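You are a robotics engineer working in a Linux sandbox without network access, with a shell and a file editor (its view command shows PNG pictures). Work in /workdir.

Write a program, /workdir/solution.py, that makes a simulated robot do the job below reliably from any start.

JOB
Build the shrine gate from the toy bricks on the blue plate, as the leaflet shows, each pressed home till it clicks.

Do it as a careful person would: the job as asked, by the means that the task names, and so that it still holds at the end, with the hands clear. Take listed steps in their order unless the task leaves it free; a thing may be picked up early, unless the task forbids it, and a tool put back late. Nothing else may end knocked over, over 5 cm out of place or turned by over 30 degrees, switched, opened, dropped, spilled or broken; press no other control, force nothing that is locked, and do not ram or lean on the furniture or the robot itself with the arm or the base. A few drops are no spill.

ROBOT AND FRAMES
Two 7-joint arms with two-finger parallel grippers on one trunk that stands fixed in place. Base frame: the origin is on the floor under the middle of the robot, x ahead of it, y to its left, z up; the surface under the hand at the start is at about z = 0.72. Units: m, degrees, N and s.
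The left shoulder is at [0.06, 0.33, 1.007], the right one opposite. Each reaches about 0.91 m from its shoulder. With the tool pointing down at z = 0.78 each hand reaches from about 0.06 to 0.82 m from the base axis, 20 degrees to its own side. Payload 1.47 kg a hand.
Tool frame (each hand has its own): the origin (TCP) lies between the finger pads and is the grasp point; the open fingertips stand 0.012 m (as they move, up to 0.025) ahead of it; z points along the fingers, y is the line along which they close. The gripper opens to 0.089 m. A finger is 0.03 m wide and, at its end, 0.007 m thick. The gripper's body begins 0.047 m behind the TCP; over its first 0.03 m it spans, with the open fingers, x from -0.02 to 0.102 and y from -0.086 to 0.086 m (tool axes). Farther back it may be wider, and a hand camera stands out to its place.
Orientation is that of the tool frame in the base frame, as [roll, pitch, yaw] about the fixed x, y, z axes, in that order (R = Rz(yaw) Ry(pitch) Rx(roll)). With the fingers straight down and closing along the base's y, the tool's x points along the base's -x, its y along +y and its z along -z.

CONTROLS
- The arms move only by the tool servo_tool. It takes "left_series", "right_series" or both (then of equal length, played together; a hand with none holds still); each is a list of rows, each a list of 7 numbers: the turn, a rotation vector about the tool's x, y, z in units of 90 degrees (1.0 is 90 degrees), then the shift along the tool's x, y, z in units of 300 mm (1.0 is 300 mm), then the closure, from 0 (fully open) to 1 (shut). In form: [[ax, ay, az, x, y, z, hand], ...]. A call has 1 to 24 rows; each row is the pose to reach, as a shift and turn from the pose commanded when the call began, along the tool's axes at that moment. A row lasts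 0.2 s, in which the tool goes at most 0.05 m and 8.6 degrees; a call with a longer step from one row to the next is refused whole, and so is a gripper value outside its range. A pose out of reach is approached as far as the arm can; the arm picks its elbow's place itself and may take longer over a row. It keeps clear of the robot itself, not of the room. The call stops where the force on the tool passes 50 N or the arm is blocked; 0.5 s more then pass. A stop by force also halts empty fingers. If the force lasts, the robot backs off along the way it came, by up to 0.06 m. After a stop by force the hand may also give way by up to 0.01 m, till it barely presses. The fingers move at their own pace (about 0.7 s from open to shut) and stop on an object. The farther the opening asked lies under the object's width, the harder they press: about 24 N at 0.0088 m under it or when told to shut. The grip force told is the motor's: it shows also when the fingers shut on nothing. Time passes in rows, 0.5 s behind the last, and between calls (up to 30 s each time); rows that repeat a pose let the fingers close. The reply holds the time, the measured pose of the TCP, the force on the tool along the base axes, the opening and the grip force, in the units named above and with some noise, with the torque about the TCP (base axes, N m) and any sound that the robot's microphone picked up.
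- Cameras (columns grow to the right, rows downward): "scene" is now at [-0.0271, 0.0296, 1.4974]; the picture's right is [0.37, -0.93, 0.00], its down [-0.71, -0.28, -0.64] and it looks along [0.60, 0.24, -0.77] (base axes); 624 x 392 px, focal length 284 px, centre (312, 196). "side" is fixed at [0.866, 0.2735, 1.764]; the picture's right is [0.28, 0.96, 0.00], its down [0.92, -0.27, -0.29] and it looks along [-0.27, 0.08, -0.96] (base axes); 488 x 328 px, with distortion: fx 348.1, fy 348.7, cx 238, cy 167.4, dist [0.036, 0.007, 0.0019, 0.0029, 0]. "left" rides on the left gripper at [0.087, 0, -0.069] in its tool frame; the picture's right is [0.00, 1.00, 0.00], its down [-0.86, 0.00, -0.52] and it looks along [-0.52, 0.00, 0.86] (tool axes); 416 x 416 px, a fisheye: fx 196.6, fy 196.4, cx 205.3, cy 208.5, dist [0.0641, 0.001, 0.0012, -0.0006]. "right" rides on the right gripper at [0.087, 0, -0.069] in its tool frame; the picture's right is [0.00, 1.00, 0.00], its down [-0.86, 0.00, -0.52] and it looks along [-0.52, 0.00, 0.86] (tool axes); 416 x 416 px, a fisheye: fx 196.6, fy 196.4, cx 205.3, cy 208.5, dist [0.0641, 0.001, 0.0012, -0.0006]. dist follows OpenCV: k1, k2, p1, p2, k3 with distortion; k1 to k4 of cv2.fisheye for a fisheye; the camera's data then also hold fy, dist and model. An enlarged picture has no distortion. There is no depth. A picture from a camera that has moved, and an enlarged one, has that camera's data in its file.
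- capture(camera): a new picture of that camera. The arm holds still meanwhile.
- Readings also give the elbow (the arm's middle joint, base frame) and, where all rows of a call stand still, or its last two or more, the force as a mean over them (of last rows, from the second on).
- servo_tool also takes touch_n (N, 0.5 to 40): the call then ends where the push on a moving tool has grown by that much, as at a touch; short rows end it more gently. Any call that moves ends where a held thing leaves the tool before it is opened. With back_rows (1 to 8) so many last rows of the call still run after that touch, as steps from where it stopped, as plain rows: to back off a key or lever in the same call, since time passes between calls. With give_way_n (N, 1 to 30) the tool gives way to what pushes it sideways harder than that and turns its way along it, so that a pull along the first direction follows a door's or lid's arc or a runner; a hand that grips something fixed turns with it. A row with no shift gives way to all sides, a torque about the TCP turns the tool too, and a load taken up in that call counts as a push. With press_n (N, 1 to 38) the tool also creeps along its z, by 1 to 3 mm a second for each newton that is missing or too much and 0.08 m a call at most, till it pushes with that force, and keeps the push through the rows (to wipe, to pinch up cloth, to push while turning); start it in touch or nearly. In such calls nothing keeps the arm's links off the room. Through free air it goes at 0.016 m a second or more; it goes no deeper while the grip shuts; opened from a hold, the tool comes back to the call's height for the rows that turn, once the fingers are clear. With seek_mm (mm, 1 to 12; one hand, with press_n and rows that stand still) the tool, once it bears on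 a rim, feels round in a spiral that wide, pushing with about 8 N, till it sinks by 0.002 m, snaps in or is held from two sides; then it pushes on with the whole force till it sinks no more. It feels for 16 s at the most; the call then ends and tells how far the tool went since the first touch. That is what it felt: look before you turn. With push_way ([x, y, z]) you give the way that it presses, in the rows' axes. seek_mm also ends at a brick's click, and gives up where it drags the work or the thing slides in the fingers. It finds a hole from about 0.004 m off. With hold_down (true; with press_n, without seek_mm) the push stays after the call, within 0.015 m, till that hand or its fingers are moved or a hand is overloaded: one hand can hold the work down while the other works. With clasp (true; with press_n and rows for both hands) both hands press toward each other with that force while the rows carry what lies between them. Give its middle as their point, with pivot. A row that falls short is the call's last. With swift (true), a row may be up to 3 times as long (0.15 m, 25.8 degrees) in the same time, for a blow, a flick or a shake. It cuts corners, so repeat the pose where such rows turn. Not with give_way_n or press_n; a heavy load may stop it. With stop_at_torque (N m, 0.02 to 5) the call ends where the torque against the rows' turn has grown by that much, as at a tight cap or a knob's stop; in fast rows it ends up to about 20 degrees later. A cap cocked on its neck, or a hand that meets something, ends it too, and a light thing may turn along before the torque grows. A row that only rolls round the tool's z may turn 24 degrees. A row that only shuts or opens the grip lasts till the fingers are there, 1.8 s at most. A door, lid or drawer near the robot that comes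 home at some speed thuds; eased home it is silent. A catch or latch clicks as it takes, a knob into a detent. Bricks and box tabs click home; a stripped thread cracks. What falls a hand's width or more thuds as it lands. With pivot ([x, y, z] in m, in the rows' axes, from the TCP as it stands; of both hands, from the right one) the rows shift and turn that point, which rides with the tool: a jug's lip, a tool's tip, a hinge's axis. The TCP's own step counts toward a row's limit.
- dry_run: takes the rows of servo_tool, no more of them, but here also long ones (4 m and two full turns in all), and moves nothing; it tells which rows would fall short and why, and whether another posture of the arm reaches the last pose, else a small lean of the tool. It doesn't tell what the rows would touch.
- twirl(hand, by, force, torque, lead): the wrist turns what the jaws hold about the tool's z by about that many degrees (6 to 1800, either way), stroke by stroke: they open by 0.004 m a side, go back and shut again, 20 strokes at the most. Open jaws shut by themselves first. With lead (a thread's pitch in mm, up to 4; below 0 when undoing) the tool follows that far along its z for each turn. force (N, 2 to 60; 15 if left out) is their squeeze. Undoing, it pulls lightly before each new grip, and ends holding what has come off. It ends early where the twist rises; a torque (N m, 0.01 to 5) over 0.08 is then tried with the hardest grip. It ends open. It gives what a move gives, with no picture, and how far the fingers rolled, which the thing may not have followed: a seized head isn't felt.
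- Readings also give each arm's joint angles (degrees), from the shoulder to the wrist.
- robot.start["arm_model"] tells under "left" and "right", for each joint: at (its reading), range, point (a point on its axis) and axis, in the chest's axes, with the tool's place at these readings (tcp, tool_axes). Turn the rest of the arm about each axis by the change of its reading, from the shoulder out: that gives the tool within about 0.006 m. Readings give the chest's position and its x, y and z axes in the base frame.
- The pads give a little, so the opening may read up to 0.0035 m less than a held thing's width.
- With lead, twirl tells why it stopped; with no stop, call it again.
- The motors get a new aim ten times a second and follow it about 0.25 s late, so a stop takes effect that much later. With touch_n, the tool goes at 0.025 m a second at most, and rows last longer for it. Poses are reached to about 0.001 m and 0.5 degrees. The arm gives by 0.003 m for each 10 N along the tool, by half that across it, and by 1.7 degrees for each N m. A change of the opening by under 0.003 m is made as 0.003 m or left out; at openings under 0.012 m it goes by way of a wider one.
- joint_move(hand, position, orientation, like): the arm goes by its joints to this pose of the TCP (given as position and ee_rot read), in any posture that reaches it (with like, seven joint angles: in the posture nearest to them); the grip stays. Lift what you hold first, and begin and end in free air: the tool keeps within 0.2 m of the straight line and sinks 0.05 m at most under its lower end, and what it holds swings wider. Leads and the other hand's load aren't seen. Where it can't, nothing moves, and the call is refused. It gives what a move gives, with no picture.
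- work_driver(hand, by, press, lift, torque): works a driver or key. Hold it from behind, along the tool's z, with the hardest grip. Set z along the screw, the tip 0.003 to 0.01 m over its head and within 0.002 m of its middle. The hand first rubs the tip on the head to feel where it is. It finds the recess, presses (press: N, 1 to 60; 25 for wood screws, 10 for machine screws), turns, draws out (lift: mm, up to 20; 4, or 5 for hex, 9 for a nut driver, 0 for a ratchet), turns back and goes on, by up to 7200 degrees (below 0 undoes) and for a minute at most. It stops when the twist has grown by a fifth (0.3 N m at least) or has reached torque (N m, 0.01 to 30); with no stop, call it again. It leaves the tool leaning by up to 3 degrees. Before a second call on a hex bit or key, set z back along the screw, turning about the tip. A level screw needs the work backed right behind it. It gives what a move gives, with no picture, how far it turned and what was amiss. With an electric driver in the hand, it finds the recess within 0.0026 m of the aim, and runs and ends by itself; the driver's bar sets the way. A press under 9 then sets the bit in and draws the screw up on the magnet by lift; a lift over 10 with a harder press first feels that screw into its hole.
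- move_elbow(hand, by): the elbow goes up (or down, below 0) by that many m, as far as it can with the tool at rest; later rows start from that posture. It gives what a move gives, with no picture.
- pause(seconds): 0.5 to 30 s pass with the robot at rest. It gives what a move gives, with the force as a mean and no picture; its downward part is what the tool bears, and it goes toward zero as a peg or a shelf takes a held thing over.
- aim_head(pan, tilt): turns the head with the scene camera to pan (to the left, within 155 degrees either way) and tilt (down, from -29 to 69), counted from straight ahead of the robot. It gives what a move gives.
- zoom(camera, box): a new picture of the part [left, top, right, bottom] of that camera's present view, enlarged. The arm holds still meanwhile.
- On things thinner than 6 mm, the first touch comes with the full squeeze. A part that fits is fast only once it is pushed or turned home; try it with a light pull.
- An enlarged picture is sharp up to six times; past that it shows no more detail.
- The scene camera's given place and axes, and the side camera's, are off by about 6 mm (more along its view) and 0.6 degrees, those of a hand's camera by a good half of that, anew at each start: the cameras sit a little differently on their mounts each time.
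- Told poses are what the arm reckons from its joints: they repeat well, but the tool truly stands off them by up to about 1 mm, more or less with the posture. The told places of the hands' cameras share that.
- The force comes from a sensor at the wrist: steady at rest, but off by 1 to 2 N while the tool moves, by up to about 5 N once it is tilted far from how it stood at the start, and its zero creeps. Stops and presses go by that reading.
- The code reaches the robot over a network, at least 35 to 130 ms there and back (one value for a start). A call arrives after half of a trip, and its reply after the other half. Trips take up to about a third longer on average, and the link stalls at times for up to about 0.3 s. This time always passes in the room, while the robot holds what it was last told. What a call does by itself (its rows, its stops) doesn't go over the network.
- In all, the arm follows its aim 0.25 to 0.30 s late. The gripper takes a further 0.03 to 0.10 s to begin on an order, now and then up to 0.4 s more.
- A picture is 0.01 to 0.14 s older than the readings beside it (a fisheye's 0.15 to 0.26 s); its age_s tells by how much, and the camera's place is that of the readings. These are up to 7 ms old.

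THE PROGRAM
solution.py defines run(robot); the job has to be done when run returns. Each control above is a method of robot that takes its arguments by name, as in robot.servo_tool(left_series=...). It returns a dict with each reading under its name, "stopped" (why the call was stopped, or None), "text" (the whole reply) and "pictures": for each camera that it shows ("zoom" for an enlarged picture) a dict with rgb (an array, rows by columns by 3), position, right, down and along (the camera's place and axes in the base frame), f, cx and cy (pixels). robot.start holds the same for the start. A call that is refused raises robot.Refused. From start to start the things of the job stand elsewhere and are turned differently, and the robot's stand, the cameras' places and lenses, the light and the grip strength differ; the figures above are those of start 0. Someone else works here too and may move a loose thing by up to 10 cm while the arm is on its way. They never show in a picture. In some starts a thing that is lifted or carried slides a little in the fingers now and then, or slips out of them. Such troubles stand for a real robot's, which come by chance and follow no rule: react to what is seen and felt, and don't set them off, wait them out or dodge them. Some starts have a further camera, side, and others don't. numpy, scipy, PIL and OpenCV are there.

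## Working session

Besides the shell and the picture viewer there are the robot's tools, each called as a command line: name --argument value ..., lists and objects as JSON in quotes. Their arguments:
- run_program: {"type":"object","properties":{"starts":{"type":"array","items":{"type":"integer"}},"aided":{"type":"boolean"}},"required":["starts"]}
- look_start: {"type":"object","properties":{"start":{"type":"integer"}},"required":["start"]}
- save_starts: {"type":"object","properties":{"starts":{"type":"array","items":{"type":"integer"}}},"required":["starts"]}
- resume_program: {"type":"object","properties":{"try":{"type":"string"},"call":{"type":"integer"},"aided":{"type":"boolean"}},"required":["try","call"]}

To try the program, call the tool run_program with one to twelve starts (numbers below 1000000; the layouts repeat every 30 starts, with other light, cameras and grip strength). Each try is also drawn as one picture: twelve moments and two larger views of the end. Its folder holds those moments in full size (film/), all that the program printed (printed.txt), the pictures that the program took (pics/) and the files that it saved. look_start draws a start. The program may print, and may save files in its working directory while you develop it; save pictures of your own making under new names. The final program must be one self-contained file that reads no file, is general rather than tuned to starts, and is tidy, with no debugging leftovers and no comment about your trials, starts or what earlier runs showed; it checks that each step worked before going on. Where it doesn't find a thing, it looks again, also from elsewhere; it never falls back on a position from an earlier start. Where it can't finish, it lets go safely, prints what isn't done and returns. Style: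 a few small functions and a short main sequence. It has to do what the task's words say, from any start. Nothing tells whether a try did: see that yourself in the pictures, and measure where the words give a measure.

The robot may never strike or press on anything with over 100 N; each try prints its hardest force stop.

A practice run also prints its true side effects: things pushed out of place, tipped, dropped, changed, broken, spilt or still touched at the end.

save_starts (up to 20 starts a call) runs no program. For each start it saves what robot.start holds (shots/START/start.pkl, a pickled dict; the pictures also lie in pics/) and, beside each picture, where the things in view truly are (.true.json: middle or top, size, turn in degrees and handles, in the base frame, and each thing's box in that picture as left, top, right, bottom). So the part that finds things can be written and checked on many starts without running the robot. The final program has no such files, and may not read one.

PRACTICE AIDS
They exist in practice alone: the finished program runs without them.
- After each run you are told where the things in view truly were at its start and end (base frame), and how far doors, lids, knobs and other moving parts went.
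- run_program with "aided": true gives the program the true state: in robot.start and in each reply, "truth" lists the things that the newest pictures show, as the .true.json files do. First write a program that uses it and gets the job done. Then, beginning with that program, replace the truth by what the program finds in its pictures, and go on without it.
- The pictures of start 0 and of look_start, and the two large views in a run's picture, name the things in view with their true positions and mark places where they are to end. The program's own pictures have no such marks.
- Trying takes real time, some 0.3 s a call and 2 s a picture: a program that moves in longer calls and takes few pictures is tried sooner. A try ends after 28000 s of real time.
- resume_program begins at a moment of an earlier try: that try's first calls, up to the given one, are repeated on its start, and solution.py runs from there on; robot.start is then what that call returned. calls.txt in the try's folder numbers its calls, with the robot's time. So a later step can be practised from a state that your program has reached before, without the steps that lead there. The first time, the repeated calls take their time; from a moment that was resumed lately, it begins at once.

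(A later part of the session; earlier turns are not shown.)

```bash
cd /workdir; cat src/d_scene.py
```

```text
# ---------------------------------------------------------------- what lies where

CELL, VOXEL = 0.0025, 0.003
MAP_X, MAP_Y = np.arange(0.25, 1.0, CELL), np.arange(-0.25, 0.92, CELL)
CELLS = grid(MAP_X, MAP_Y, [TABLE + 0.008])
SURE, LIKELY = 0.5, 0.35
LEAFLET_TOP = TABLE + CARD_TOP[2, 3]


@dataclass(eq=False)
class Piece:
    kind: Kind
    pose: np.ndarray

    @property
    def model(self):
        return self.kind.model.at(self.pose)

    @property
    def standing(self):
        """Whether it stands studs up on the bare table."""
        return self.pose[2, 2] > np.cos(3 * DEG) and abs(self.pose[2, 3] - TABLE) < 0.0025

    def levelled(self):
        return Piece(self.kind, level(*self.pose[:2, 3], TABLE, yaw_of(self.pose)))


def colour_map(views):
    """The colour of each cell of the table, as the wide views agree on it. Large things count as "other"."""
    votes = np.zeros((len(COLOURS), len(CELLS)))
    for view in views:
        if view.fisheye:
            seen = np.flatnonzero(view.sees(CELLS))
            votes[view.read(colour_labels(view.rgb), view.project(CELLS[seen])), seen] += 1
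    votes = votes.reshape(-1, len(MAP_X), len(MAP_Y))
    votes[-1] += ~votes.any(0)
    thing = (votes[0] <= 0.25 * votes.sum(0)) | (votes[1:4].max(0) >= 0.5 * votes.sum(0))
    glare_proof = np.array([0, 4, 4, 4, 2, 1, 0.7])[:, None, None]
    colours = np.array(COLOURS)[(ndimage.uniform_filter(votes * thing, (1, 5, 5)) * glare_proof).argmax(0) * thing]
    colours[ndimage.binary_opening(ndimage.binary_fill_holes(thing), np.ones((41, 41)))] = "other"
    return colours


def base_guess(colours):
    """The level pose in which the outline of the base plate covers most blue and least table."""
    blue = np.select([colours == "blue", colours == "wood", colours == "other"], [1, -0.5, 0], 0.2)
    offsets, found = spread(0.09, CELL), []
    for yaw in np.arange(0, np.pi, 3 * DEG):
        inside = (abs(apply(level(0, 0, 0, -yaw), grid(offsets, offsets, [0]))) < BASE.size / 2).all(1)
        cover = cv2.filter2D(blue, -1, inside.reshape(len(offsets), -1) / inside.sum())
        found.append((cover.max(), level(*CELLS[cover.argmax(), :2], TABLE, yaw)))
    return best_of(found)[1]


def patches(colours, colour):
    """The patches of a colour that have table around them, as (level pose, length, width)."""
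    labels, count = ndimage.label(ndimage.binary_opening(colours == colour, np.ones((3, 3))))
    for index in range(1, count + 1):
        patch = labels == index
        if 0.0005 < patch.sum() * CELL ** 2 < 0.02:
            around = cv2.dilate(patch.astype(np.uint8), np.ones((11, 11))) > patch
            middle, sides, angle = cv2.minAreaRect(CELLS[patch.ravel(), :2].astype(np.float32))
            if (colours[around] == "wood").mean() > 0.3 and norm(middle - SHOULDER[:2]) < 0.92:
                yaw = angle * DEG + np.pi / 2 * (sides[1] > sides[0])
                yield level(*middle, TABLE, yaw), max(sides) + CELL, min(sides) + CELL


def identify(views, colour, place, length, width):
    """The standing piece that explains a coloured patch best, as (support, piece)."""
    fits = [(0, None)]
    for kind in LOOSE_KINDS:
        if kind.colour == colour and -0.015 < length - kind.length < 0.026 and -0.012 < width - kind.width < 0.02:
            ends = (0, 180) if kind.sloped else (0,)
            turns = np.arange(0, 90, 10) if kind.symmetry == 4 else grid(ends, spread(8, 4)).sum(1)
            score, fit = match_on_table(views, kind.model, place, 0.01, turns * DEG, keep=1 + 2 * kind.sloped)
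            fits.append((score, Piece(kind, fit)))
    return best_of(fits)


def footprint(model, margin):
    """The cells of the map under a placed model."""
    corners = np.rint((model.points[:, 1::-1] - (MAP_Y[0], MAP_X[0])) / CELL).astype(np.int32)
    mask = cv2.fillConvexPoly(np.zeros((len(MAP_X), len(MAP_Y)), np.uint8), cv2.convexHull(corners), 1)
    return cv2.dilate(mask, np.ones((2 * round(margin / CELL) + 1,) * 2)) > 0


def evidence(views, colour, known, points):
    """For each point: the views that show this colour there, unexplained by known pieces, less those that show table."""
    total = np.zeros(len(points))
    for view in views:
        labels = colour_labels(view.rgb)
        votes = (labels == COLOURS.index(colour)) - 1.0 * (labels == 0)
        for piece in known:
            if piece.kind.colour == colour:
                outline = cv2.convexHull(np.rint(view.project(piece.model.points)).astype(np.int32))
                cv2.polylines(cv2.fillConvexPoly(votes, outline, 0), [outline], True, 0, 3)
        votes[[0, -1]] = votes[:, [0, -1]] = 0
        votes = view.read(votes, view.project(points))
        votes[votes > 0] = view.sees(points[votes > 0])
        total += votes
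    for piece in known:
        total[(abs(apply(inv(piece.pose), points) - (0, 0, piece.kind.size[2] / 2)) < piece.kind.size / 2 - 0.001).all(1)] = -3
    return np.where(points[:, 2] < TABLE - 0.001, -3, total)


def attitudes(kind):
    """Turns in which a fallen piece may lie: on any face, at any yaw, level or leaning."""
    heading = {1: np.positive, 2: np.abs, 4: np.zeros_like}[kind.symmetry]
    faces = {(*np.rint(turn[:3, 2]), *np.rint(heading(turn[:3, 0]))): turn for turn in CUBE_TURNS}.values()
    step = 10 * DEG if kind.length < 0.07 else 6 * DEG
    leans = [pose(turn=lean) for lean in grid(spread(0.6, step * 1.2), spread(0.6, step * 1.2), [0]) if norm(lean) < 0.66]
    return [level(0, 0, 0, yaw) @ lean @ face for face in faces for lean in leans for yaw in np.arange(0, 1.55, step)]


def fit_standing(views, kind, known, place):
    """The pose of a piece that stands near that place, where the views show its colour, as (support, piece)."""
    shifts = grid(spread(0.036, 0.002), spread(0.036, 0.002), [0])
    votes = evidence(views, kind.colour, known, shifts + (*place[:2], TABLE + kind.height / 2))
    guesses = [level(*place[:2], TABLE, yaw) for yaw in np.arange(0, 2 * np.pi / kind.symmetry, 0.008 / kind.length)]
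    starts = search(views, kind.model, guesses, shifts[votes >= votes.max() - 3], 0.001)[:4]
    score, fit = polish(views, kind.model, best_fit(views, kind.model, starts, ON_TABLE)[1], ON_TABLE)
    return score, Piece(kind, fit)


def fit_fallen(views, kind, known, place):
    """The pose of a piece that lies anyhow near that place, as (support, piece)."""
    reach, middle = norm(kind.size) / 2 + 0.024, pose((0, 0, -kind.size[2] / 2))
    axis, heights = spread(reach, VOXEL), spread(reach + place[2] - TABLE, VOXEL)
    volume = evidence(views, kind.colour, known, place + grid(axis, axis, heights))
    strides = np.array([len(axis) * len(heights), len(heights), 1]) / VOXEL
    shifts = grid(spread(0.015, VOXEL), spread(0.015, VOXEL), np.arange(0.012, TABLE - place[2], -VOXEL))
    starts, body = np.rint(shifts @ strides).astype(int) + len(volume) // 2, kind.model.points[kind.model.straight][::4]
    guesses = []
    for turn in attitudes(kind):
        cells = np.rint(np.rint(apply(turn @ middle, body) * 0.92 / VOXEL) * VOXEL @ strides).astype(int)
        cover = volume[starts[:, None] + cells].mean(1) - 10 * shifts[:, 2]
        guesses.append((cover.max(), pose(place + shifts[cover.argmax()]) @ turn @ middle))
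    guesses = [guess for _, guess in sorted(guesses, key=lambda item: -item[0])[:600]]
    starts = search(views, kind.model, guesses, grid(*[spread(0.004, 0.002)] * 3), 0.0012)[:16]
    score, fit = best_fit(views, kind.model, [refine(views, kind.model, start, ANYHOW) for start in starts], ANYHOW)
    return score, Piece(kind, fit)


def find_leaflet(views):
    """The pose of the leaflet's folded card, which may be propped up at one end by what lies under it."""
    guesses = [level(x, y, TABLE + 0.21 * abs(tilt), yaw) @ pose(turn=(tilt, 0, 0)) for x, y, yaw, tilt in
               grid(0.35 + spread(0.1, 0.1), 0.5 + spread(0.2, 0.1), spread(88 * DEG, 4 * DEG), spread(4 * DEG, 4 * DEG))]
    starts = search(views, CARD, guesses, grid(spread(0.05, 0.01), spread(0.05, 0.01), [0]), 0.005)[:20]
    score, fit = best_fit(views, CARD, starts, (0.02, 0.02, 0.02, 5 * DEG, 2 * DEG, 10 * DEG))
    if score < SURE + 0.1:
        raise Setback("the leaflet is not in sight")
    return fit


class Scene:
    """The base plate with what is built on it, the loose pieces and the room around other things."""

    def __init__(self):
        self.base, self.room, self.built, self.loose, self.doubts, self.blocked = None, None, [], [], [], []

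    @property
    def gate(self):
        return assembly(self.built)

    @property
    def pieces(self):
        return [Piece(BASE, self.base), *(Piece(step.kind, self.base @ step.seat) for step in self.built), *self.loose]

    def lacking(self, kind):
        """How many pieces of that kind are neither built in nor found."""
        return sum(step.kind is kind for step in LEAFLET) - sum(piece.kind is kind for piece in self.pieces)

    def find_base(self, views, least=0.3):
        """Find the base plate, and map the room around the leaflet and other large things."""
        colours = colour_map(views)
        large = ndimage.binary_opening(colours == "other", np.ones((21, 21)))
        self.room = (ndimage.distance_transform_edt(~large) - ndimage.distance_transform_edt(large)) * CELL
        score, base = match_on_table(views, self.gate, base_guess(colours), 0.02, spread(8 * DEG, 2 * DEG))
        if score < least:
            raise Setback("the blue plate is not in sight")
        same_way = self.base is None or base[:3, 0] @ self.base[:3, 0] > 0
        self.base = level(*base[:2, 3], TABLE, yaw_of(base) + np.pi * (not same_way))

    def follow_base(self, views, seat, reach):
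        """Fit the gate anew to close pictures. After a wide search, no other row of studs may fit better.

        The gate truly stands level on the table, so its seeming lift and tilt about the seat are the camera's error.
        Return that error.
        """
        model, known = self.gate.at(inv(seat)), self.base @ seat
        near = match_closely(views, model, known, reach, [0])[1]
        score, fit = best_fit(views, model, [raised(near, rise) for rise in spread(0.001, 0.001)], SEEMING, near)
        shifts = np.array([(-2, 0), (2, 0), (0, -1), (0, 1)] if reach > 0.005 else []) * PITCH
        if score < max([SURE] + [support(views, model, fit @ level(*shift, 0)) - 0.02 for shift in shifts]):
            raise Setback("the base plate is not where it was seen")
        self.base = level(*fit[:2, 3], known[2, 3], yaw_of(fit)) @ inv(seat)
        return fit @ inv(self.base @ seat)

    def on_seat(self, step):
        """The loose piece that has come to rest right on this step's studs, or None."""
        for piece in self.loose:
            off = inv(self.base @ step.seat) @ piece.pose
            turn = wrap(step.kind.symmetry * yaw_of(off)) / step.kind.symmetry
            if piece.kind is step.kind and norm(off[:3, 3] * (1, 1, 0.4)) < 0.0035 and norm((turn, *off[:2, 2])) < 8 * DEG:
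                return piece
        return None

    def find_pieces(self, views):
        """Find the pieces that stand free on the table, but for places where a close look has shown otherwise."""
        gate, self.loose = self.gate.at(self.base), []
        views = [view.behind(gate.solids) for view in views]
        colours = colour_map(views)
        colours[footprint(gate, 0.003)] = "wood"
        fits = [identify(views, colour, *patch) for colour in COLOURS[2:6] for patch in patches(colours, colour)]
        for score, piece in sorted(fits, key=lambda item: -item[0]):
            if score > SURE and self.lacking(piece.kind) and all(norm(piece.pose[:3, 3] - at) > 0.015 for at in self.doubts):
                self.loose.append(piece.levelled())

    def trace_of(self, views, colour):
        """Where the views show something of that colour that is not accounted for, or None."""
        axes = np.arange(0.3, 0.98, 0.006), np.arange(-0.2, 0.88, 0.006), np.arange(TABLE + 0.002, 0.9, 0.006)
        points = grid(*axes)
        votes = np.maximum(evidence(views, colour, self.pieces, points), 0) ** 2 * (self.room_at(points) > 0)
        for at in self.doubts:
            votes[norm(points - at, axis=1) < 0.04] *= 0.6
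        votes = ndimage.uniform_filter(votes.reshape([len(axis) for axis in axes]), (5, 5, 3))
        borne = (points[:, 2] < TABLE + 0.03) | (norm(points[:, :2] - self.base[:2, 3], axis=1) < 0.11)
        peak = np.argmax(votes.ravel() * borne)
        blobs = ndimage.label(votes > 0.4 * votes.flat[peak])[0].ravel()
        blob = points[blobs == blobs[peak]]
        return (blob.min(0) + blob.max(0)) / 2 if votes.flat[peak] > 0.8 else None

    def add_stray(self, views, kinds):
        """Fit a piece of one of these kinds to what the views show of their colour; tell whether one was found."""
        if (place := self.trace_of(views, kinds[0].colour)) is None:
            return False
        views = [view.behind(self.solids_near(place)) for view in views]
        fits = [fit_standing(views, kind, self.pieces, place) for kind in kinds]
        if best_of(fits)[0] < SURE + 0.05:
            fits += [fit_fallen(views, kind, self.pieces, place) for kind in kinds]
        score, piece = best_of(fits)
        if score > LIKELY:
            self.loose.append(piece.levelled() if piece.standing else piece)
        return score > LIKELY

    def solids_near(self, place, but=None):
        return [solid for piece in self.pieces for solid in piece.model.solids
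                if piece is not but and norm(piece.pose[:2, 3] - place[:2]) < 0.15]

    def obstacles(self, but=None):
        return np.concatenate([piece.model.points[::2] for piece in self.pieces if piece is not but])

    def gaps_at(self, points):
        """Piece by piece: the height of its top, and its distance from each of the points, seen from above."""
        clouds = [piece.model.points for piece in self.pieces]
        return (np.array([[cloud[:, 2].max()] for cloud in clouds]),
                np.array([cKDTree(cloud[:, :2]).query(points[:, :2], distance_upper_bound=0.15)[0] for cloud in clouds]))

    def room_at(self, points):
        """Distance from the points, seen from above, to the leaflet, the toy box and what is unseen; below 0 inside."""
        index = (points[:, :2] - (MAP_X[0], MAP_Y[0])) / CELL
        room = ndimage.map_coordinates(self.room, index.T, order=1, mode="nearest")
        return np.where(points[:, 2] > LEAFLET_TOP + 0.025, 1, room)

    def leaflet_gap(self, points):
        """How near the points come to the leaflet, which leans back toward the robot."""
        feet = points * (1, 1, 0) + (np.minimum(points[:, 2:], LEAFLET_TOP) - TABLE) * (np.tan(30 * DEG), 0, 0)
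        return np.hypot(np.maximum(0, points[:, 2] - LEAFLET_TOP), np.maximum(0, self.room_at(feet))).min()
```

```bash
cd /workdir; cat src/a_models.py; cat src/c_arm.py
```

```text
"""Build the shrine gate from toy bricks with the left arm and its hand camera."""
import contextlib
import copy
import functools
import itertools
import re
from dataclasses import dataclass

import cv2
import numpy as np
from scipy import ndimage
from scipy.optimize import least_squares
from scipy.spatial import cKDTree
from scipy.spatial.transform import Rotation

PITCH, BRICK, PLATE, STUD = 0.016, 0.0192, 0.0064, 0.0042
STUD_RINGS, TUBE_RINGS = (0.0029, 0.0047), (0.0048, 0.0065)
WALL, ROUNDING = 0.0032, 0.00025
TABLE = 0.72
SHOULDER, UPPER_ARM, FOREARM = np.array([0.06, 0.33, 1.007]), 0.298, 0.351
FOLDED, STRETCHED = 0.32, 0.643
FULL_OPENING = 0.0887
DEG = np.pi / 180


class Setback(Exception):
    """A step did not work out."""


# ---------------------------------------------------------------- geometry

def pose(shift=(0, 0, 0), turn=(0, 0, 0)):
    matrix = np.eye(4)
    matrix[:3, :3] = Rotation.from_rotvec(turn).as_matrix()
    matrix[:3, 3] = shift
    return matrix


def level(x, y, z, yaw=0.0):
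    return pose((x, y, z), (0, 0, yaw))


def raised(matrix, height):
    return pose((0, 0, height)) @ matrix


def apply(matrix, points):
    return np.asarray(points) @ matrix[:3, :3].T + matrix[:3, 3]


def turn_of(matrix):
    return Rotation.from_matrix(matrix[:3, :3]).as_rotvec()


def vector_of(matrix):
    return np.r_[matrix[:3, 3], turn_of(matrix)]


def yaw_of(matrix):
    return np.arctan2(matrix[1, 0], matrix[0, 0])


def wrap(angle):
    return (angle + np.pi) % (2 * np.pi) - np.pi


def spread(reach, step):
    count = int(round(reach / step))
    return np.arange(-count, count + 1) * step


def grid(*axes):
    return np.stack(np.meshgrid(*axes, indexing="ij"), -1).reshape(-1, len(axes))


def best_of(scored):
    return max(scored, key=lambda item: item[0])


inv, norm = np.linalg.inv, np.linalg.norm
DOWN = pose(turn=(np.pi, 0, 0))
CUBE_TURNS = [pose(turn=turn) for turn in Rotation.create_group("O").as_rotvec()]


@dataclass
class Model:
    """Edge samples (straight ones and stud rings) and the convex solids that can hide them."""
    points: np.ndarray
    tangents: np.ndarray
    straight: np.ndarray
    solids: list

    def at(self, matrix):
        back = inv(matrix)
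        return Model(apply(matrix, self.points), self.tangents @ matrix[:3, :3].T,
                     self.straight, [planes @ back for planes in self.solids])

    def __add__(self, other):
        return Model(np.r_[self.points, other.points], np.r_[self.tangents, other.tangents],
                     np.r_[self.straight, other.straight], self.solids + other.solids)


def lines(segments, spacing=0.002, solids=()):
    points, tangents = [], []
    for start, end in np.array(segments):
        count = max(1, int(norm(end - start) / spacing))
        points += [start + (end - start) * (k + 0.5) / count for k in range(count)]
        tangents += [(end - start) / norm(end - start)] * count
    return Model(np.array(points), np.array(tangents), np.ones(len(points), bool), list(solids))


def prism(profile, low, high, spacing=0.002):
    """A convex x-z profile (counter-clockwise) drawn out along y from low to high."""
    segments, planes = [], [(0, -1, 0, low), (0, 1, 0, -high)]
    for (x0, z0), (x1, z1) in zip(profile, profile[1:] + profile[:1]):
        segments += [((x0, y, z0), (x1, y, z1)) for y in (low, high)] + [((x0, low, z0), (x0, high, z0))]
        normal = np.array([z1 - z0, 0, x0 - x1]) / np.hypot(z1 - z0, x0 - x1)
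        planes.append((*normal, -normal @ (x0, 0, z0)))
    return lines(segments, spacing, [np.array(planes)])


def block(xs, ys, zs, spacing=0.002):
    return prism([(xs[0], zs[0]), (xs[1], zs[0]), (xs[1], zs[1]), (xs[0], zs[1])], *ys, spacing)


def rings(centres, radii):
    angles = (np.arange(12) + 0.5) * np.pi / 6
    out = np.c_[np.cos(angles), np.sin(angles), 0 * angles]
    points = np.concatenate([centre + radius * out for centre in centres for radius in radii])
    tangents = np.tile(np.cross((0, 0, 1), out), (len(centres) * len(radii), 1))
    return Model(points, tangents, np.zeros(len(points), bool), [])


class Kind:
    """A sort of piece. Its origin is the middle of its underside; a slope falls toward +x."""

    def __init__(self, name, colour, long, wide, height, sloped=False):
        self.name, self.colour, self.height, self.sloped = name, colour, height, sloped
        self.length, self.width = long * PITCH, wide * PITCH
        self.size = np.array([self.length, self.width, height + STUD])
        self.symmetry = 1 if sloped else 4 if long == wide else 2
        x, y = self.length / 2 - ROUNDING, self.width / 2 - ROUNDING
        top = [(x, PLATE), (PITCH - x, height)] if sloped else [(x, height)]
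        columns, rows = ((np.arange(count) - (count - 1) / 2) * PITCH for count in (long, wide))
        studs = rings(grid(columns[:1] if sloped else columns, rows, [height + STUD]), STUD_RINGS)
        tubes = rings(grid(columns[1:] - PITCH / 2, rows[1:] - PITCH / 2, [0]), TUBE_RINGS)
        rim = (self.size / 2 - WALL) * [(1, 1, 0), (-1, 1, 0), (-1, -1, 0), (1, -1, 0), (1, 1, 0)]
        self.model = prism([(-x, 0), (x, 0), *top, (-x, height)], -y, y) + studs + tubes + lines([*zip(rim, rim[1:])])


BASE = Kind("blue base plate", "blue", 10, 4, PLATE)
GREY = Kind("grey 2x2 brick", "grey", 2, 2, BRICK)
RED = Kind("red 2x2 brick", "red", 2, 2, BRICK)
YELLOW = Kind("yellow 2x2 brick", "yellow", 2, 2, BRICK)
TIE = Kind("red 2x8 plate", "red", 8, 2, PLATE)
LINTEL = Kind("red 2x8 brick", "red", 8, 2, BRICK)
RIDGE = Kind("black 2x4 brick", "black", 4, 2, BRICK)
SLOPE = Kind("black 2x3 slope", "black", 3, 2, BRICK, sloped=True)
LOOSE_KINDS = (GREY, RED, YELLOW, TIE, LINTEL, RIDGE, SLOPE)


@dataclass(eq=False)
class Step:
    """One piece of the leaflet: how many studs along the base plate it sits, and on how many bricks and plates."""
    kind: Kind
    along: float
    bricks: int
    plates: int
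    beside: bool = False

    @property
    def seat(self):
        return level(self.along * PITCH, 0, self.bricks * BRICK + self.plates * PLATE, np.pi * (self.along < 0))


LEAFLET = [
    Step(GREY, 2, 0, 1), Step(GREY, -2, 0, 1),
    Step(RED, 2, 1, 1), Step(RED, -2, 1, 1),
    Step(RED, 2, 2, 1), Step(RED, -2, 2, 1),
    Step(TIE, 0, 3, 1),
    Step(YELLOW, 0, 3, 2),
    Step(RED, 2, 3, 2, beside=True), Step(RED, -2, 3, 2, beside=True),
    Step(LINTEL, 0, 4, 2),
    Step(RIDGE, 0, 5, 2),
    Step(SLOPE, 3.5, 5, 2, beside=True), Step(SLOPE, -3.5, 5, 2, beside=True),
]


CARD_TOP = pose((0, 0, 0.265), (0, -30 * DEG, 0))
CARD = (block((-0.0005, 0.0005), (-0.21, 0.21), (-0.306, 0), 0.015).at(CARD_TOP)
        + block((-0.04, 0.153), (-0.21, 0.21), (0, 0.001), 0.015))


def assembly(steps):
    return sum((step.kind.model.at(step.seat) for step in steps), BASE.model)


def tip_length(opening):
    """How far the fingertips stand ahead of the TCP: they swing on links as they close."""
    return np.sqrt(0.055 ** 2 - (opening / 2 - 0.009) ** 2) - 0.030


GRIPPER_BODY = block((-0.039, 0.039), (-0.05, 0.05), (-0.15, -0.047), 0.012)
CAMERA_MOUNT = block((0.04, 0.102), (-0.025, 0.025), (-0.12, -0.047), 0.012)
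REAR_BOX = block((-0.056, -0.039), (-0.017, 0.017), (-0.115, -0.077), 0.012)
HAND_BULK = GRIPPER_BODY + CAMERA_MOUNT + REAR_BOX + block((-0.05, 0.05), (-0.05, 0.05), (-0.26, -0.15), 0.025)


def fingers(opening):
    """Both fingers with their links, in the tool frame."""
    tip, inner = tip_length(opening), opening / 2
    finger = (block((-0.0155, 0.0155), (inner, inner + 0.0075), (tip - 0.016, tip), 0.005)
              + block((-0.0155, 0.0155), (inner, inner + 0.013), (tip - 0.036, tip - 0.016), 0.005)
              + block((-0.018, 0.018), (inner, inner + 0.027), (tip - 0.053, tip - 0.036), 0.008)
              + block((-0.018, 0.018), (inner, 0.055 + 0.37 * opening), (-0.09, tip - 0.053), 0.008))
    return finger + finger.at(level(0, 0, 0, np.pi))

# ---------------------------------------------------------------- arm and hand camera

def azimuth(point, shoulder=SHOULDER):
    return np.arctan2(point[1] - shoulder[1], point[0] - shoulder[0])


def to_polar(tool, shoulder=SHOULDER):
    """Radius, azimuth, height, swivel of the camera away from outward, and the lean along two axes."""
    bearing = azimuth(tool[:3, 3], shoulder)
    axis = np.cross((0, 0, -1), tool[:3, 2])
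    lean = axis * np.arccos(np.clip(-tool[2, 2], -1, 1)) / max(norm(axis), 1e-9)
    swivel = wrap(yaw_of(pose(turn=-lean) @ tool) - bearing)
    return np.r_[norm((tool[:3, 3] - shoulder)[:2]), bearing, tool[2, 3], swivel, apply(level(0, 0, 0, -bearing), lean)[:2]]


def from_polar(polar, shoulder=SHOULDER):
    radius, bearing, height, swivel, roll, pitch = polar
    return level(*shoulder[:2], 0, bearing) @ pose((radius, 0, height), (roll, pitch, 0)) @ level(0, 0, 0, swivel) @ DOWN


def forearm(tool):
    """Points from the left arm's elbow, taken to point up, to its wrist."""
    wrist = tool[:3, 3] - 0.247 * tool[:3, 2] - SHOULDER
    across = wrist - tool[:3, 2] * (wrist @ tool[:3, 2])
    wrist -= 0.076 * across / norm(across)
    span, way = norm(wrist), wrist / norm(wrist)
    out, up = (span ** 2 + UPPER_ARM ** 2 - FOREARM ** 2) / (2 * span), (0, 0, 1) - way * way[2]
    return SHOULDER + np.linspace(out * way + np.sqrt(max(0, UPPER_ARM ** 2 - out ** 2)) * up / norm(up), wrist, 10)


def span_of(tool):
    """How far the left arm's wrist is from its shoulder."""
    return norm(forearm(tool)[-1] - SHOULDER)


class Arm:
    """Smooth moves, guarded approaches and presses of one arm."""

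    def __init__(self, robot, side):
        self.robot, self.side, self.closure, self.clicked, self.knocks = robot, side, 0.0, False, 0
        self.shoulder = SHOULDER * (1, 1 if side == "left" else -1, 1)
        self.note(robot.start)
        self.aim = self.tcp

    def note(self, reply):
        names = "position", "ee_rot", "gripper_width", "force", "elbow", "joint angles"
        position, angles, self.width, self.force, self.elbow, self.joints = (reply[f"{self.side}_{name}"] for name in names)
        self.tcp = pose(position, Rotation.from_euler("xyz", angles, degrees=True).as_rotvec())
        self.stopped = reply["stopped"]
        self.knocks += "blocked" in str(self.stopped)
        for sound in re.findall("click|pop", str(reply.get("heard"))):
            self.clicked = sound == "click"

    def send(self, poses, loaded=False, **options):
        steps = inv(self.aim) @ np.array(poses)
        rows = [[*turn_of(step) / (np.pi / 2), *step[:3, 3] / 0.3, self.closure] for step in steps]
        try:
            self.note(self.robot.servo_tool(**{f"{self.side}_series": np.array(rows).tolist()}, **options))
        except self.robot.Refused as refusal:
            raise Setback(f"a move was refused ({refusal})") from refusal
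        told, way = poses[-1], steps[-1, :3, 3]
        if self.stopped:
            share = (inv(self.aim) @ self.tcp)[:3, 3] @ way / max(way @ way, 1e-9)
            told = self.aim @ pose(share * way, share * turn_of(steps[-1]))
        gap = vector_of(inv(told) @ self.tcp)
        if loaded and not self.stopped:
            self.aim = told
        else:
            self.aim = told @ pose(0.3 * gap[:3], 0.3 * gap[3:]) if norm(gap[:3]) < 0.0015 else self.tcp

    def path(self, target, shares):
        start, end = to_polar(self.aim, self.shoulder), to_polar(target, self.shoulder)
        return [from_polar(start + (end - start) * share, self.shoulder) for share in shares]

    def extent(self, target, stride):
        """In how many rows of that stride the way can be made."""
        way = np.array(self.path(target, np.linspace(0, 1, 9)))
        steps = inv(way[:-1]) @ way[1:]
        return 8 * max(max(norm(step[:3, 3]) / stride, norm(turn_of(step)) / (8 * DEG)) for step in steps)

    def move(self, target, settle=0):
        """Ease to a pose through free air."""
        while self.extent(target, 0.04) > 13:
            self.move(self.path(target, [0.5])[0])
        count = int(1.5 * self.extent(target, 0.04)) + 2
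        shares = np.minimum(np.arange(1, count + settle + 1) / count, 1)
        self.send(self.path(target, shares ** 2 * (3 - 2 * shares)))
        if self.stopped or norm(self.tcp[:3, 3] - target[:3, 3]) > 0.01:
            raise Setback(f"the {self.side} arm did not get where it should ({self.stopped or 'it fell short'})")

    def swing(self, target, settle=0):
        """Move a long way, in stages where the tool's lean changes, and raise the elbow whenever it has sunk."""
        stages = int(norm(to_polar(target)[4:] - to_polar(self.aim)[4:]) / (15 * DEG)) + 1
        for stage in self.path(target, np.arange(1, stages + 1) / stages):
            self.move(stage, settle)
            if self.elbow[2] < forearm(self.tcp)[0, 2] - 0.012:
                self.note(self.robot.move_elbow(hand=self.side, by=0.2))
                self.move(stage, settle)

    def unflip(self):
        """A strong lean can flip the wrist over, and then it soon meets its limits. Turn it back high over the table."""
        if self.joints[5] > 10 and abs(self.joints[4]) < 100:
            return
        with contextlib.suppress(Setback):
            self.move(raised(self.aim, 1.15 - self.aim[2, 3]))
        with contextlib.suppress(self.robot.Refused):
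            self.note(self.robot.joint_move(hand=self.side, position=[0.62, self.shoulder[1], 1.15],
                                            orientation=[180, 0, 0], like=[0, 15, 0, 90, 0, 75, 0]))
        self.aim = self.tcp

    def approach(self, target, touch, stride=0.002, settle=0):
        """Go slowly to a pose; tell whether something was touched on the way."""
        count = min(20, int(self.extent(target, stride)) + 1)
        self.send(self.path(target, np.minimum(np.arange(1, count + settle + 1) / count, 1)), touch_n=touch)
        return bool(self.stopped)

    def push(self, start, force):
        """Bear down with about that force. The loaded arm yields upward and outward and tilts, so aim the other way."""
        polar = to_polar(start, self.shoulder)
        radius, polar[2] = polar[0], self.tcp[2, 3]
        inward = 0.35 - (polar[2] - 0.8) - 0.6 * (radius - 0.63)
        tilt = (0.045 + 0.165 * (polar[2] - 0.8)) * DEG
        self.send([from_polar(polar + force * np.array([-0.0008 * inward, 0, -0.0008, 0, 0, tilt]), self.shoulder)] * 2, loaded=True)

    def press(self, home, most, jam=np.inf):
        """Push harder and harder till it clicks or the tool is past the height of home.

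        Give up early, and tell False, where the tool sticks higher than jam over its home.
        """
        start, zero, first = self.aim, self.force[2], self.tcp[2, 3] - home
        for force in np.r_[5.3:27:5.3, 29.5:most + 5:2.5]:
            self.push(start, force)
            height = self.tcp[2, 3] - home
            self.clicked &= height < max(0.0015, first - 0.0015)
            stuck = force > 15 and height > max(jam, first - 0.0008)
            if stuck or self.clicked or self.stopped or height < -0.0015 or self.force[2] - zero > most - 2:
                break
        self.push(start, 0)
        return not stuck

    def grip(self, opening):
        self.closure = float(np.clip(1 - opening / FULL_OPENING, 0, 1))
        self.send([self.aim])


class Eye:
    """The left hand's camera."""

    def __init__(self, robot, arm):
        self.robot, self.arm, self.lens = robot, arm, robot.start["pictures"]["left"]
        self.on_tool, self.mount = inv(arm.tcp) @ camera_pose(self.lens), np.eye(4)

    def view(self, picture):
        return View(picture, self.mount, (GRIPPER_BODY + fingers(self.arm.width)).at(self.arm.tcp).solids)

    def wide(self):
        return self.view(self.robot.capture(camera="left")["pictures"]["left"])

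    def zoom(self, middle, half):
        size = np.array(self.lens["rgb"].shape[1::-1])
        half = np.clip(half, 0.08 * size[0], 0.28 * size[0])
        middle = np.clip(middle, half + 0.05 * size, 0.95 * size - half)
        box = [int(value) for value in (*middle - half, *middle + half)]
        return self.view(self.robot.zoom(camera="left", box=box)["pictures"]["zoom"])

    def look_at(self, points, margin=12):
        pixels = through_lens(self.lens, apply(inv(self.arm.tcp @ self.on_tool @ self.mount), points))
        return self.zoom((pixels.min(0) + pixels.max(0)) / 2, np.ptp(pixels, axis=0).max() / 2 + margin)

    def calibrate(self, sightings, base):
        """Find how the camera sits on its mount from (view, pose) fits of the base plate; give the misfit in pixels."""
        corners = grid((-0.08, 0.08), (-0.032, 0.032), [PLATE])

        def misses(state):
            mount, plate = pose(state[:3], state[3:6]), raised(base @ level(*state[6:8], 0, state[9]), state[8])
            seen = [through_lens(view.lens, apply(inv(view.told @ mount) @ plate, corners))
                    - view.project(apply(fit, corners)) for view, fit in sightings]
            return np.r_[np.ravel(seen), state / (*[0.004] * 3, *[0.5 * DEG] * 3, 0.02, 0.02, 0.0005, 0.1)]

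        result = least_squares(misses, np.zeros(10), x_scale=0.001)
        self.mount = pose(result.x[:3], result.x[3:6])
        return np.sqrt(np.mean(result.fun[:-10] ** 2))
```

```bash
cd /workdir; cat dev/rep.py dev/debug.py dev/x_gaps.py dev/x_drop.py dev/sub.py; diff <(cat dev/src_v6/*.py) <(cat src/*.py)
```

```text
import sys;sys.path.insert(0,'/workdir/dev')
from t3 import *
U=np.array([1e3]*3+[1/DEG]*3)
KINDS=[BASE,*LOOSE_KINDS]
pal=np.array([(200,170,110),(0,0,255),(255,0,0),(255,255,0),(0,0,0),(130,130,130),(255,255,255)],np.uint8)
T=lambda r:pose(r['left_position'],Rotation.from_euler('xyz',r['left_ee_rot'],degrees=True).as_rotvec())
class Run:
    def __init__(s,name):
        d=pickle.load(open(f'/workdir/runs/{name}/log.pkl','rb'));s.start,s.log=d[:2];s.states=d[2] if len(d)>2 else None
    def reading(s,call): return [r for _,_,r in s.log[:call] if 'left_position' in r][-1]
    def view(s,call,mount=None):
        r=s.reading(call);mount=s.states[-1]['mount'] if mount is None else mount
        return View(list(s.log[call-1][2]['pictures'].values())[0],mount,(GRIPPER_BODY+fingers(r['left_gripper_width'])).at(T(r)).solids)
    def survey(s,call,mount=None,n=3):
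        idx=[i+1 for i in range(call) if s.log[i][0]=='capture'][-n:]
        return [s.view(j,mount) for i in idx for j in (i,i+1)]
    def scene(s,call):
        st=s.states[call-1];sc=Scene();sc.base,sc.built,sc.room=st['base'],LEAFLET[:st['built']],st['room']
        sc.loose=[Piece(KINDS[k],p) for k,p in st['loose']];sc.held=st['held'] and Piece(KINDS[st['held'][0]],st['held'][1]);return sc
def cmap(vs): return pal[np.vectorize(COLOURS.index)(colour_map(vs))][::-1,::-1]
def draw(v,items,k=2):
    im=cv2.resize(v.rgb.astype(np.uint8),None,fx=k,fy=k,interpolation=cv2.INTER_CUBIC)
    for m,M in items:
        seen,px,n=v.edges(m.at(M))
        for u in px*k+(k-1)/2: cv2.circle(im,tuple(u.round().astype(int)),1 if k>1 else 0,(0,255,0),-1)
    return im
def save(ims,cols,out='/workdir/dev/m1.png'):
    h=max(i.shape[0] for i in ims);w=max(i.shape[1] for i in ims);M=np.zeros((h*-(-len(ims)//cols),w*cols,3),np.uint8)
    for k,i in enumerate(ims): M[k//cols*h:,k%cols*w:][:i.shape[0],:i.shape[1]]=i
    cv2.imwrite(out,M[...,::-1])


# ======== debugging layer (development only)
import pickle as _pk, time as _tm, os as _os
np.set_printoptions(precision=2, suppress=True, linewidth=200)
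_U = np.array([1e3] * 3 + [1 / DEG] * 3)
class _Proxy:
    def __init__(s, robot):
        s._r = robot; s.start = robot.start; s.Refused = robot.Refused; s.log = []; s.states = []; s.n = 0; s.truth = robot.start.get('truth'); s.time = 0
    def __getattr__(s, name):
        f = getattr(s._r, name)
        def call(**kw):
            r = f(**kw); s.n += 1; s.time = r.get('time', s.time)
            if r.get('pictures'): s.truth = r.get('truth')
            s.log.append((name, kw, r)); s.states.append(_state()); return r
        return call
_P = None; _B = None; _step = None
_KINDS = [BASE, *LOOSE_KINDS]
def _state():
    b = _B
    if b is None or not hasattr(b, 'eye'): return None
    pc = lambda p: p and (_KINDS.index(p.kind), p.pose.copy())
    return dict(base=b.scene.base, built=len(b.scene.built), loose=[pc(p) for p in b.scene.loose], room=b.scene.room, held=pc(b.held), mount=b.eye.mount, closure=b.arm.closure, opening=b.opening)
_init = Builder.__init__
def _dinit(s, robot):
    global _B
    _B = s; _init(s, robot)
Builder.__init__ = _dinit
def _resume(robot, folder, call, state_at=None):
    start, log, states = _pk.load(open(f'/workdir/{folder}/log.pkl', 'rb'))
    now = robot.start; robot.start = start; b = Builder(robot)
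    b.arm.note(now if 'left_position' in now else [r for _, _, r in log[:call] if 'left_position' in r][-1]); b.arm.aim = b.arm.tcp
    st = states[(state_at or call) - 1]; pc = lambda p: p and Piece(_KINDS[p[0]], p[1])
    b.scene.base, b.scene.built, b.scene.loose, b.scene.room = st['base'], LEAFLET[:st['built']], [pc(p) for p in st['loose']], st['room']
    b.held, b.eye.mount, b.arm.closure = pc(st['held']), st['mount'], st['closure']; b.opening = st['opening']
    robot.log, robot.states, robot.n = log[:call], states[:call], call
    return b
def _say(*a): print(f'[{_P.n} {_P.time:.0f}s]', *a)
def _draw(view, model, M, tag):
    im = cv2.resize(view.rgb.astype(np.uint8), None, fx=2, fy=2, interpolation=cv2.INTER_CUBIC)
    seen, px, n = view.edges(model.at(M))
    for u in px * 2 + .5: cv2.circle(im, tuple(u.round().astype(int)), 1, (0, 255, 0), -1)
    cv2.imwrite(f'ov_{_P.n:03d}_{tag}.jpg', im[..., ::-1])
_support = support
_last = []
def support(views, model, M):
    q = _support(views, model, M)
    _last.append(int(q * 100))
    return q
_polish = polish
def polish(views, model, fit, slack, anchor=None):
    n = len(_last); q, M = _polish(views, model, fit, slack, anchor); del _last[n:]
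    _last.append(f'P{q * 100:.0f}'); _draw(views[-1], model, M, 'h' if anchor is not None else 'b'); return q, M
_bf = best_fit
def best_fit(*a):
    n = len(_last); r = _bf(*a); del _last[n:]; _last.append(int(r[0] * 100)); return r
_send = Arm.send
def _dsend(s, poses, **o):
    _send(s, poses, **o); r = _P.log[-1][2]
    if o or s.stopped or r.get('heard') or len(poses) == 1:
        off = ''
        if getattr(_B, "held", None) and _step and _B.scene.base is not None:
            seat = _B.scene.base @ _step.seat; e = inv(seat) @ s.tcp @ _B.held.pose
            if norm(e[:3, 3]) < 0.03: off = f'off {e[:3, 3] * 1e3} tilt {e[:2, 2] / DEG} yaw {wrap(4 * yaw_of(e)) / 4 / DEG:.1f}'
        _say('   ', o.get('touch_n', 'L' * len(o)), 'z=%.4f' % s.tcp[2, 3], off, 'F', s.force, 'w', s.width, (s.stopped or '').split(':')[-1][:22], r.get('heard') or '')
Arm.send = _dsend
def _wrap(cls, name, post=None, pre=None):
    f = getattr(cls, name)
    def g(s, *a, **k):
        _last.clear(); c = pre(s, *a) if pre else None; t = _tm.process_time()
        try: r = f(s, *a, **k)
        except Setback as e:
            if post: _say(name, 'FAILED', e, _last)
            raise
        if post: _say(name, post(s, c, r, *a), _last, 'cpu %.1f' % (_tm.process_time() - t))
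        return r
    setattr(cls, name, g)
_wrap(Eye, 'calibrate', lambda s, c, r, *a: f'rms {r:.2f} {vector_of(s.mount) * _U}')
_wrap(Scene, 'find_base', lambda s, c, r, *a: f'{s.base[:3, 3] * 1e3} {yaw_of(s.base) / DEG:.1f}')
_PU = [1e3, 1 / DEG, 1e3, 1 / DEG, 1 / DEG, 1 / DEG]
def _pp(p): return f"{p.kind.name.replace(' ', '')}({p.pose[0, 3]:.3f},{p.pose[1, 3]:.3f}," + (f"{yaw_of(p.pose) / DEG:.0f})" if p.standing else f"z{p.pose[2, 3]:.3f},up{p.pose[2, :3]})")
_wrap(Scene, 'find_pieces', lambda s, c, r, *a: ' '.join(map(_pp, s.loose)))
_wrap(Scene, 'trace_of', lambda s, c, r, v, col: f'{col} {r}')
def _top(): return max([int(str(v).lstrip('P')) for v in _last], default=0)
def _fallen(s, c, r, views, kinds):
    if r:
        print('fallen', _P.n, _pp(s.loose[-1]), _top())
        for k in (1, 3, 5): _draw(views[k], s.loose[-1].kind.model, s.loose[-1].pose, f'fallen{k}')
    m = _top(); _last.clear(); return f'{r} {m}'
_wrap(Scene, 'add_stray', _fallen)
_wrap(Builder, 'pick', lambda s, c, r, g: f'w {s.arm.width}',
      lambda s, g: _say('PICK', _pp(g.piece), 'polar', to_polar(g.tool) * _PU, 'open', g.opening))
_wrap(Builder, 'feel_height', lambda s, c, r, *a: f'rise {(s.held.pose[2, 3] - c) * 1e3:.2f}', lambda s, *a: s.held.pose[2, 3])
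_wrap(Builder, 'sight', lambda s, c, r, *a: f'held {vector_of(s.held.pose @ inv(c[0])) * _U} base {vector_of(inv(c[1]) @ s.scene.base) * _U}',
      lambda s, *a: (s.held.pose.copy(), s.scene.base.copy()))
_wrap(Builder, 'tamp', lambda s, c, r, *a: (print('tamp', len(s.scene.built), _P.n, r, 'clicks', c, s.arm.clicked), r)[1], lambda s, *a: s.arm.clicked)
_wrap(Builder, 'press_on', lambda s, c, r, *a: r or print('miss', len(s.scene.built), _P.n))
def _pre_build(s, st):
    global _step
    _step = st; _say('==== STEP', LEAFLET.index(st), st.kind.name)
_wrap(Builder, 'build_in', None, _pre_build)
_wrap(Builder, 'put_down', lambda s, c, r, *a: f'{s.scene.loose[-1].pose[:2, 3] * 1e3} polar {to_polar(s.arm.tcp) * _PU}')
_wrap(Builder, 'recover', None, lambda s: print('  recover at', _P.n, 'step', len(s.scene.built)))
_wrap(Builder, 'carry_leaflet', None, lambda s, a, b: print('carry', _P.n, (vector_of(a) * _U).round(), '->', (vector_of(b) * _U).round()))
_run = run
def run(robot):
    global _P
    _P = _Proxy(robot)
    import sys as _sys
    _o = _sys.stdout; _sys.stdout = open('dbg.txt', 'w', buffering=1)
    try: _run(_P)
    finally:
        _pk.dump((_P.start, _P.log, _P.states), open('log.pkl', 'wb')); _say('end; cpu %.0f' % _tm.process_time())
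        _sys.stdout = _o; print(''.join(l[:110].rstrip() + '\n' for l in open('dbg.txt') if not l.startswith('[')), end='')

def _look(b, tag):
    arm, base = b.arm, b.scene.base
    arm.move(raised(arm.aim, 0.92 - arm.aim[2, 3]))
    b.open(FULL_OPENING)
    side = 1 if base[:3, 1] @ (1, 0, 0) > 0 else -1
    yaw = yaw_of(base) + side * np.pi / 2
    tool = level(*apply(base, (0, side * 0.062, 0.075)), yaw) @ DOWN
    arm.swing(raised(tool, 0.12)); arm.move(tool, settle=4)
    ims = []
    for x in (-0.032, 0.032):
        v = b.eye.look_at(apply(base, grid(x + np.array([-0.03, 0.03]), [side * 0.016], [0.06, 0.11])), 2)
        ims.append(cv2.resize(v.rgb.astype(np.uint8), (700, 700), interpolation=cv2.INTER_CUBIC))
    cv2.imwrite(f'gaps_{tag}.png', np.hstack(ims)[..., ::-1])
    print(tag, [(t['name'][:9], t['foot_top_z']) for t in _P.truth if t['centre'][2] > 0.785 and 'leaf' not in t['name']])
    arm.move(raised(tool, 0.13))
def _run(robot):
    log = _pk.load(open('/workdir/runs/035_start136/log.pkl', 'rb'))[1]
    n = min(range(len(log)), key=lambda i: abs(log[i][2].get('time', 0) - robot.start['time'])) + 1
    print('call', n)
    b = _resume(robot, 'runs/035_start136', n)
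    _look(b, n)

_rng = None; _dropped = set(); _plan = None
_pick0 = Builder.pick
def _pick1(s, grasp):
    global _rng, _plan
    _pick0(s, grasp)
    if _rng is None:
        _rng = np.random.default_rng(int(s.scene.base[0, 3] * 1e5) + _SEED); _plan = {int(_rng.choice(c)) for c in _GROUPS}
    k = len(s.scene.built)
    if k in _plan and k not in _dropped and s.held.kind is LEAFLET[k].kind:
        _dropped.add(k)
        if _rng.random() < _OVER:
            off = _rng.uniform(-1, 1, 2) * (0.03, 0.03)
            t = pose((*off, _rng.uniform(0.04, 0.07))) @ s.seating_pose(LEAFLET[k]); s.travel(t); how = f'over the gate {off * 1e3}'
            s.arm.grip(0.06); s.arm.send([s.arm.aim] * 4); s.arm.grip(0)
        else:
            p = to_polar(s.arm.aim); p[0] = np.clip(p[0], 0.5, 0.62); p[1] = np.sign(p[1]) * max(abs(p[1]), 20 * DEG); p[2] = 0.88; p[3] = 0
            s.travel(from_polar(p)); q = p.copy(); q[5] = -_rng.uniform(45, 65) * DEG; q[2] = _rng.uniform(0.84, 0.9); how = 'tilted'
            s.arm.move(from_polar(q)); s.arm.grip(0.06); s.arm.send([s.arm.aim] * 4); s.arm.grip(0); s.arm.move(from_polar(p))
        print('DROP', k, _P.n, how)
        s.check_hold()
Builder.pick = _pick1
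_SEED, _OVER, _GROUPS = 7, 0.6, ((2, 3, 4, 5), (6, 7, 8, 9), (10, 11), (12, 13))
_fal0 = Scene.add_stray
def _fal1(s, views, kinds):
    r = _fal0(s, views, kinds)
    for t in _P.truth or []:
        if t.get('tilt') and 'leaflet' not in t['name'] and 'mallet' not in t['name']: print('   truly', t['name'][:22], t['centre'], t['tilt'])
    return r
Scene.add_stray = _fal1
def sub(path, old, new):
    s=open(path).read(); assert s.count(old)==1,(path,old,s.count(old)); open(path,'w').write(s.replace(old,new))
A,B,C,D,E,F=[f'/workdir/src/{n}.py' for n in ('a_models','b_vision','c_arm','d_scene','e_plan','f_build')]
204,205c204,206
< HAND_BULK = (GRIPPER_BODY + block((0.04, 0.102), (-0.025, 0.025), (-0.12, -0.047), 0.012)
<              + block((-0.05, 0.05), (-0.05, 0.05), (-0.26, -0.15), 0.025))
---
> CAMERA_MOUNT = block((0.04, 0.102), (-0.025, 0.025), (-0.12, -0.047), 0.012)
> REAR_BOX = block((-0.056, -0.039), (-0.017, 0.017), (-0.115, -0.077), 0.012)
> HAND_BULK = GRIPPER_BODY + CAMERA_MOUNT + REAR_BOX + block((-0.05, 0.05), (-0.05, 0.05), (-0.26, -0.15), 0.025)
213,214c214,215
<               + block((-0.018, 0.018), (inner, inner + 0.022), (tip - 0.052, tip - 0.036), 0.008)
<               + block((-0.02, 0.02), (inner, inner + 0.042), (-0.09, tip - 0.052), 0.008))
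---
>               + block((-0.018, 0.018), (inner, inner + 0.027), (tip - 0.053, tip - 0.036), 0.008)
>               + block((-0.018, 0.018), (inner, 0.055 + 0.37 * opening), (-0.09, tip - 0.053), 0.008))
769c770
<         self.base, self.built, self.loose, self.doubts, self.room = None, [], [], [], None
---
>         self.base, self.room, self.built, self.loose, self.doubts, self.blocked = None, None, [], [], [], []
923a925,926
>     if any(norm(vector_of(inv(tool) @ other) * (10, 10, 10, 1, 1, 1)) < 0.15 for other in scene.blocked):
>         return np.inf
1199c1202,1203
<             raise Setback("a finger met something on the way down")
---
>             self.scene.blocked.append(tool)
>             raise Setback("the hand met something on the way down")
```

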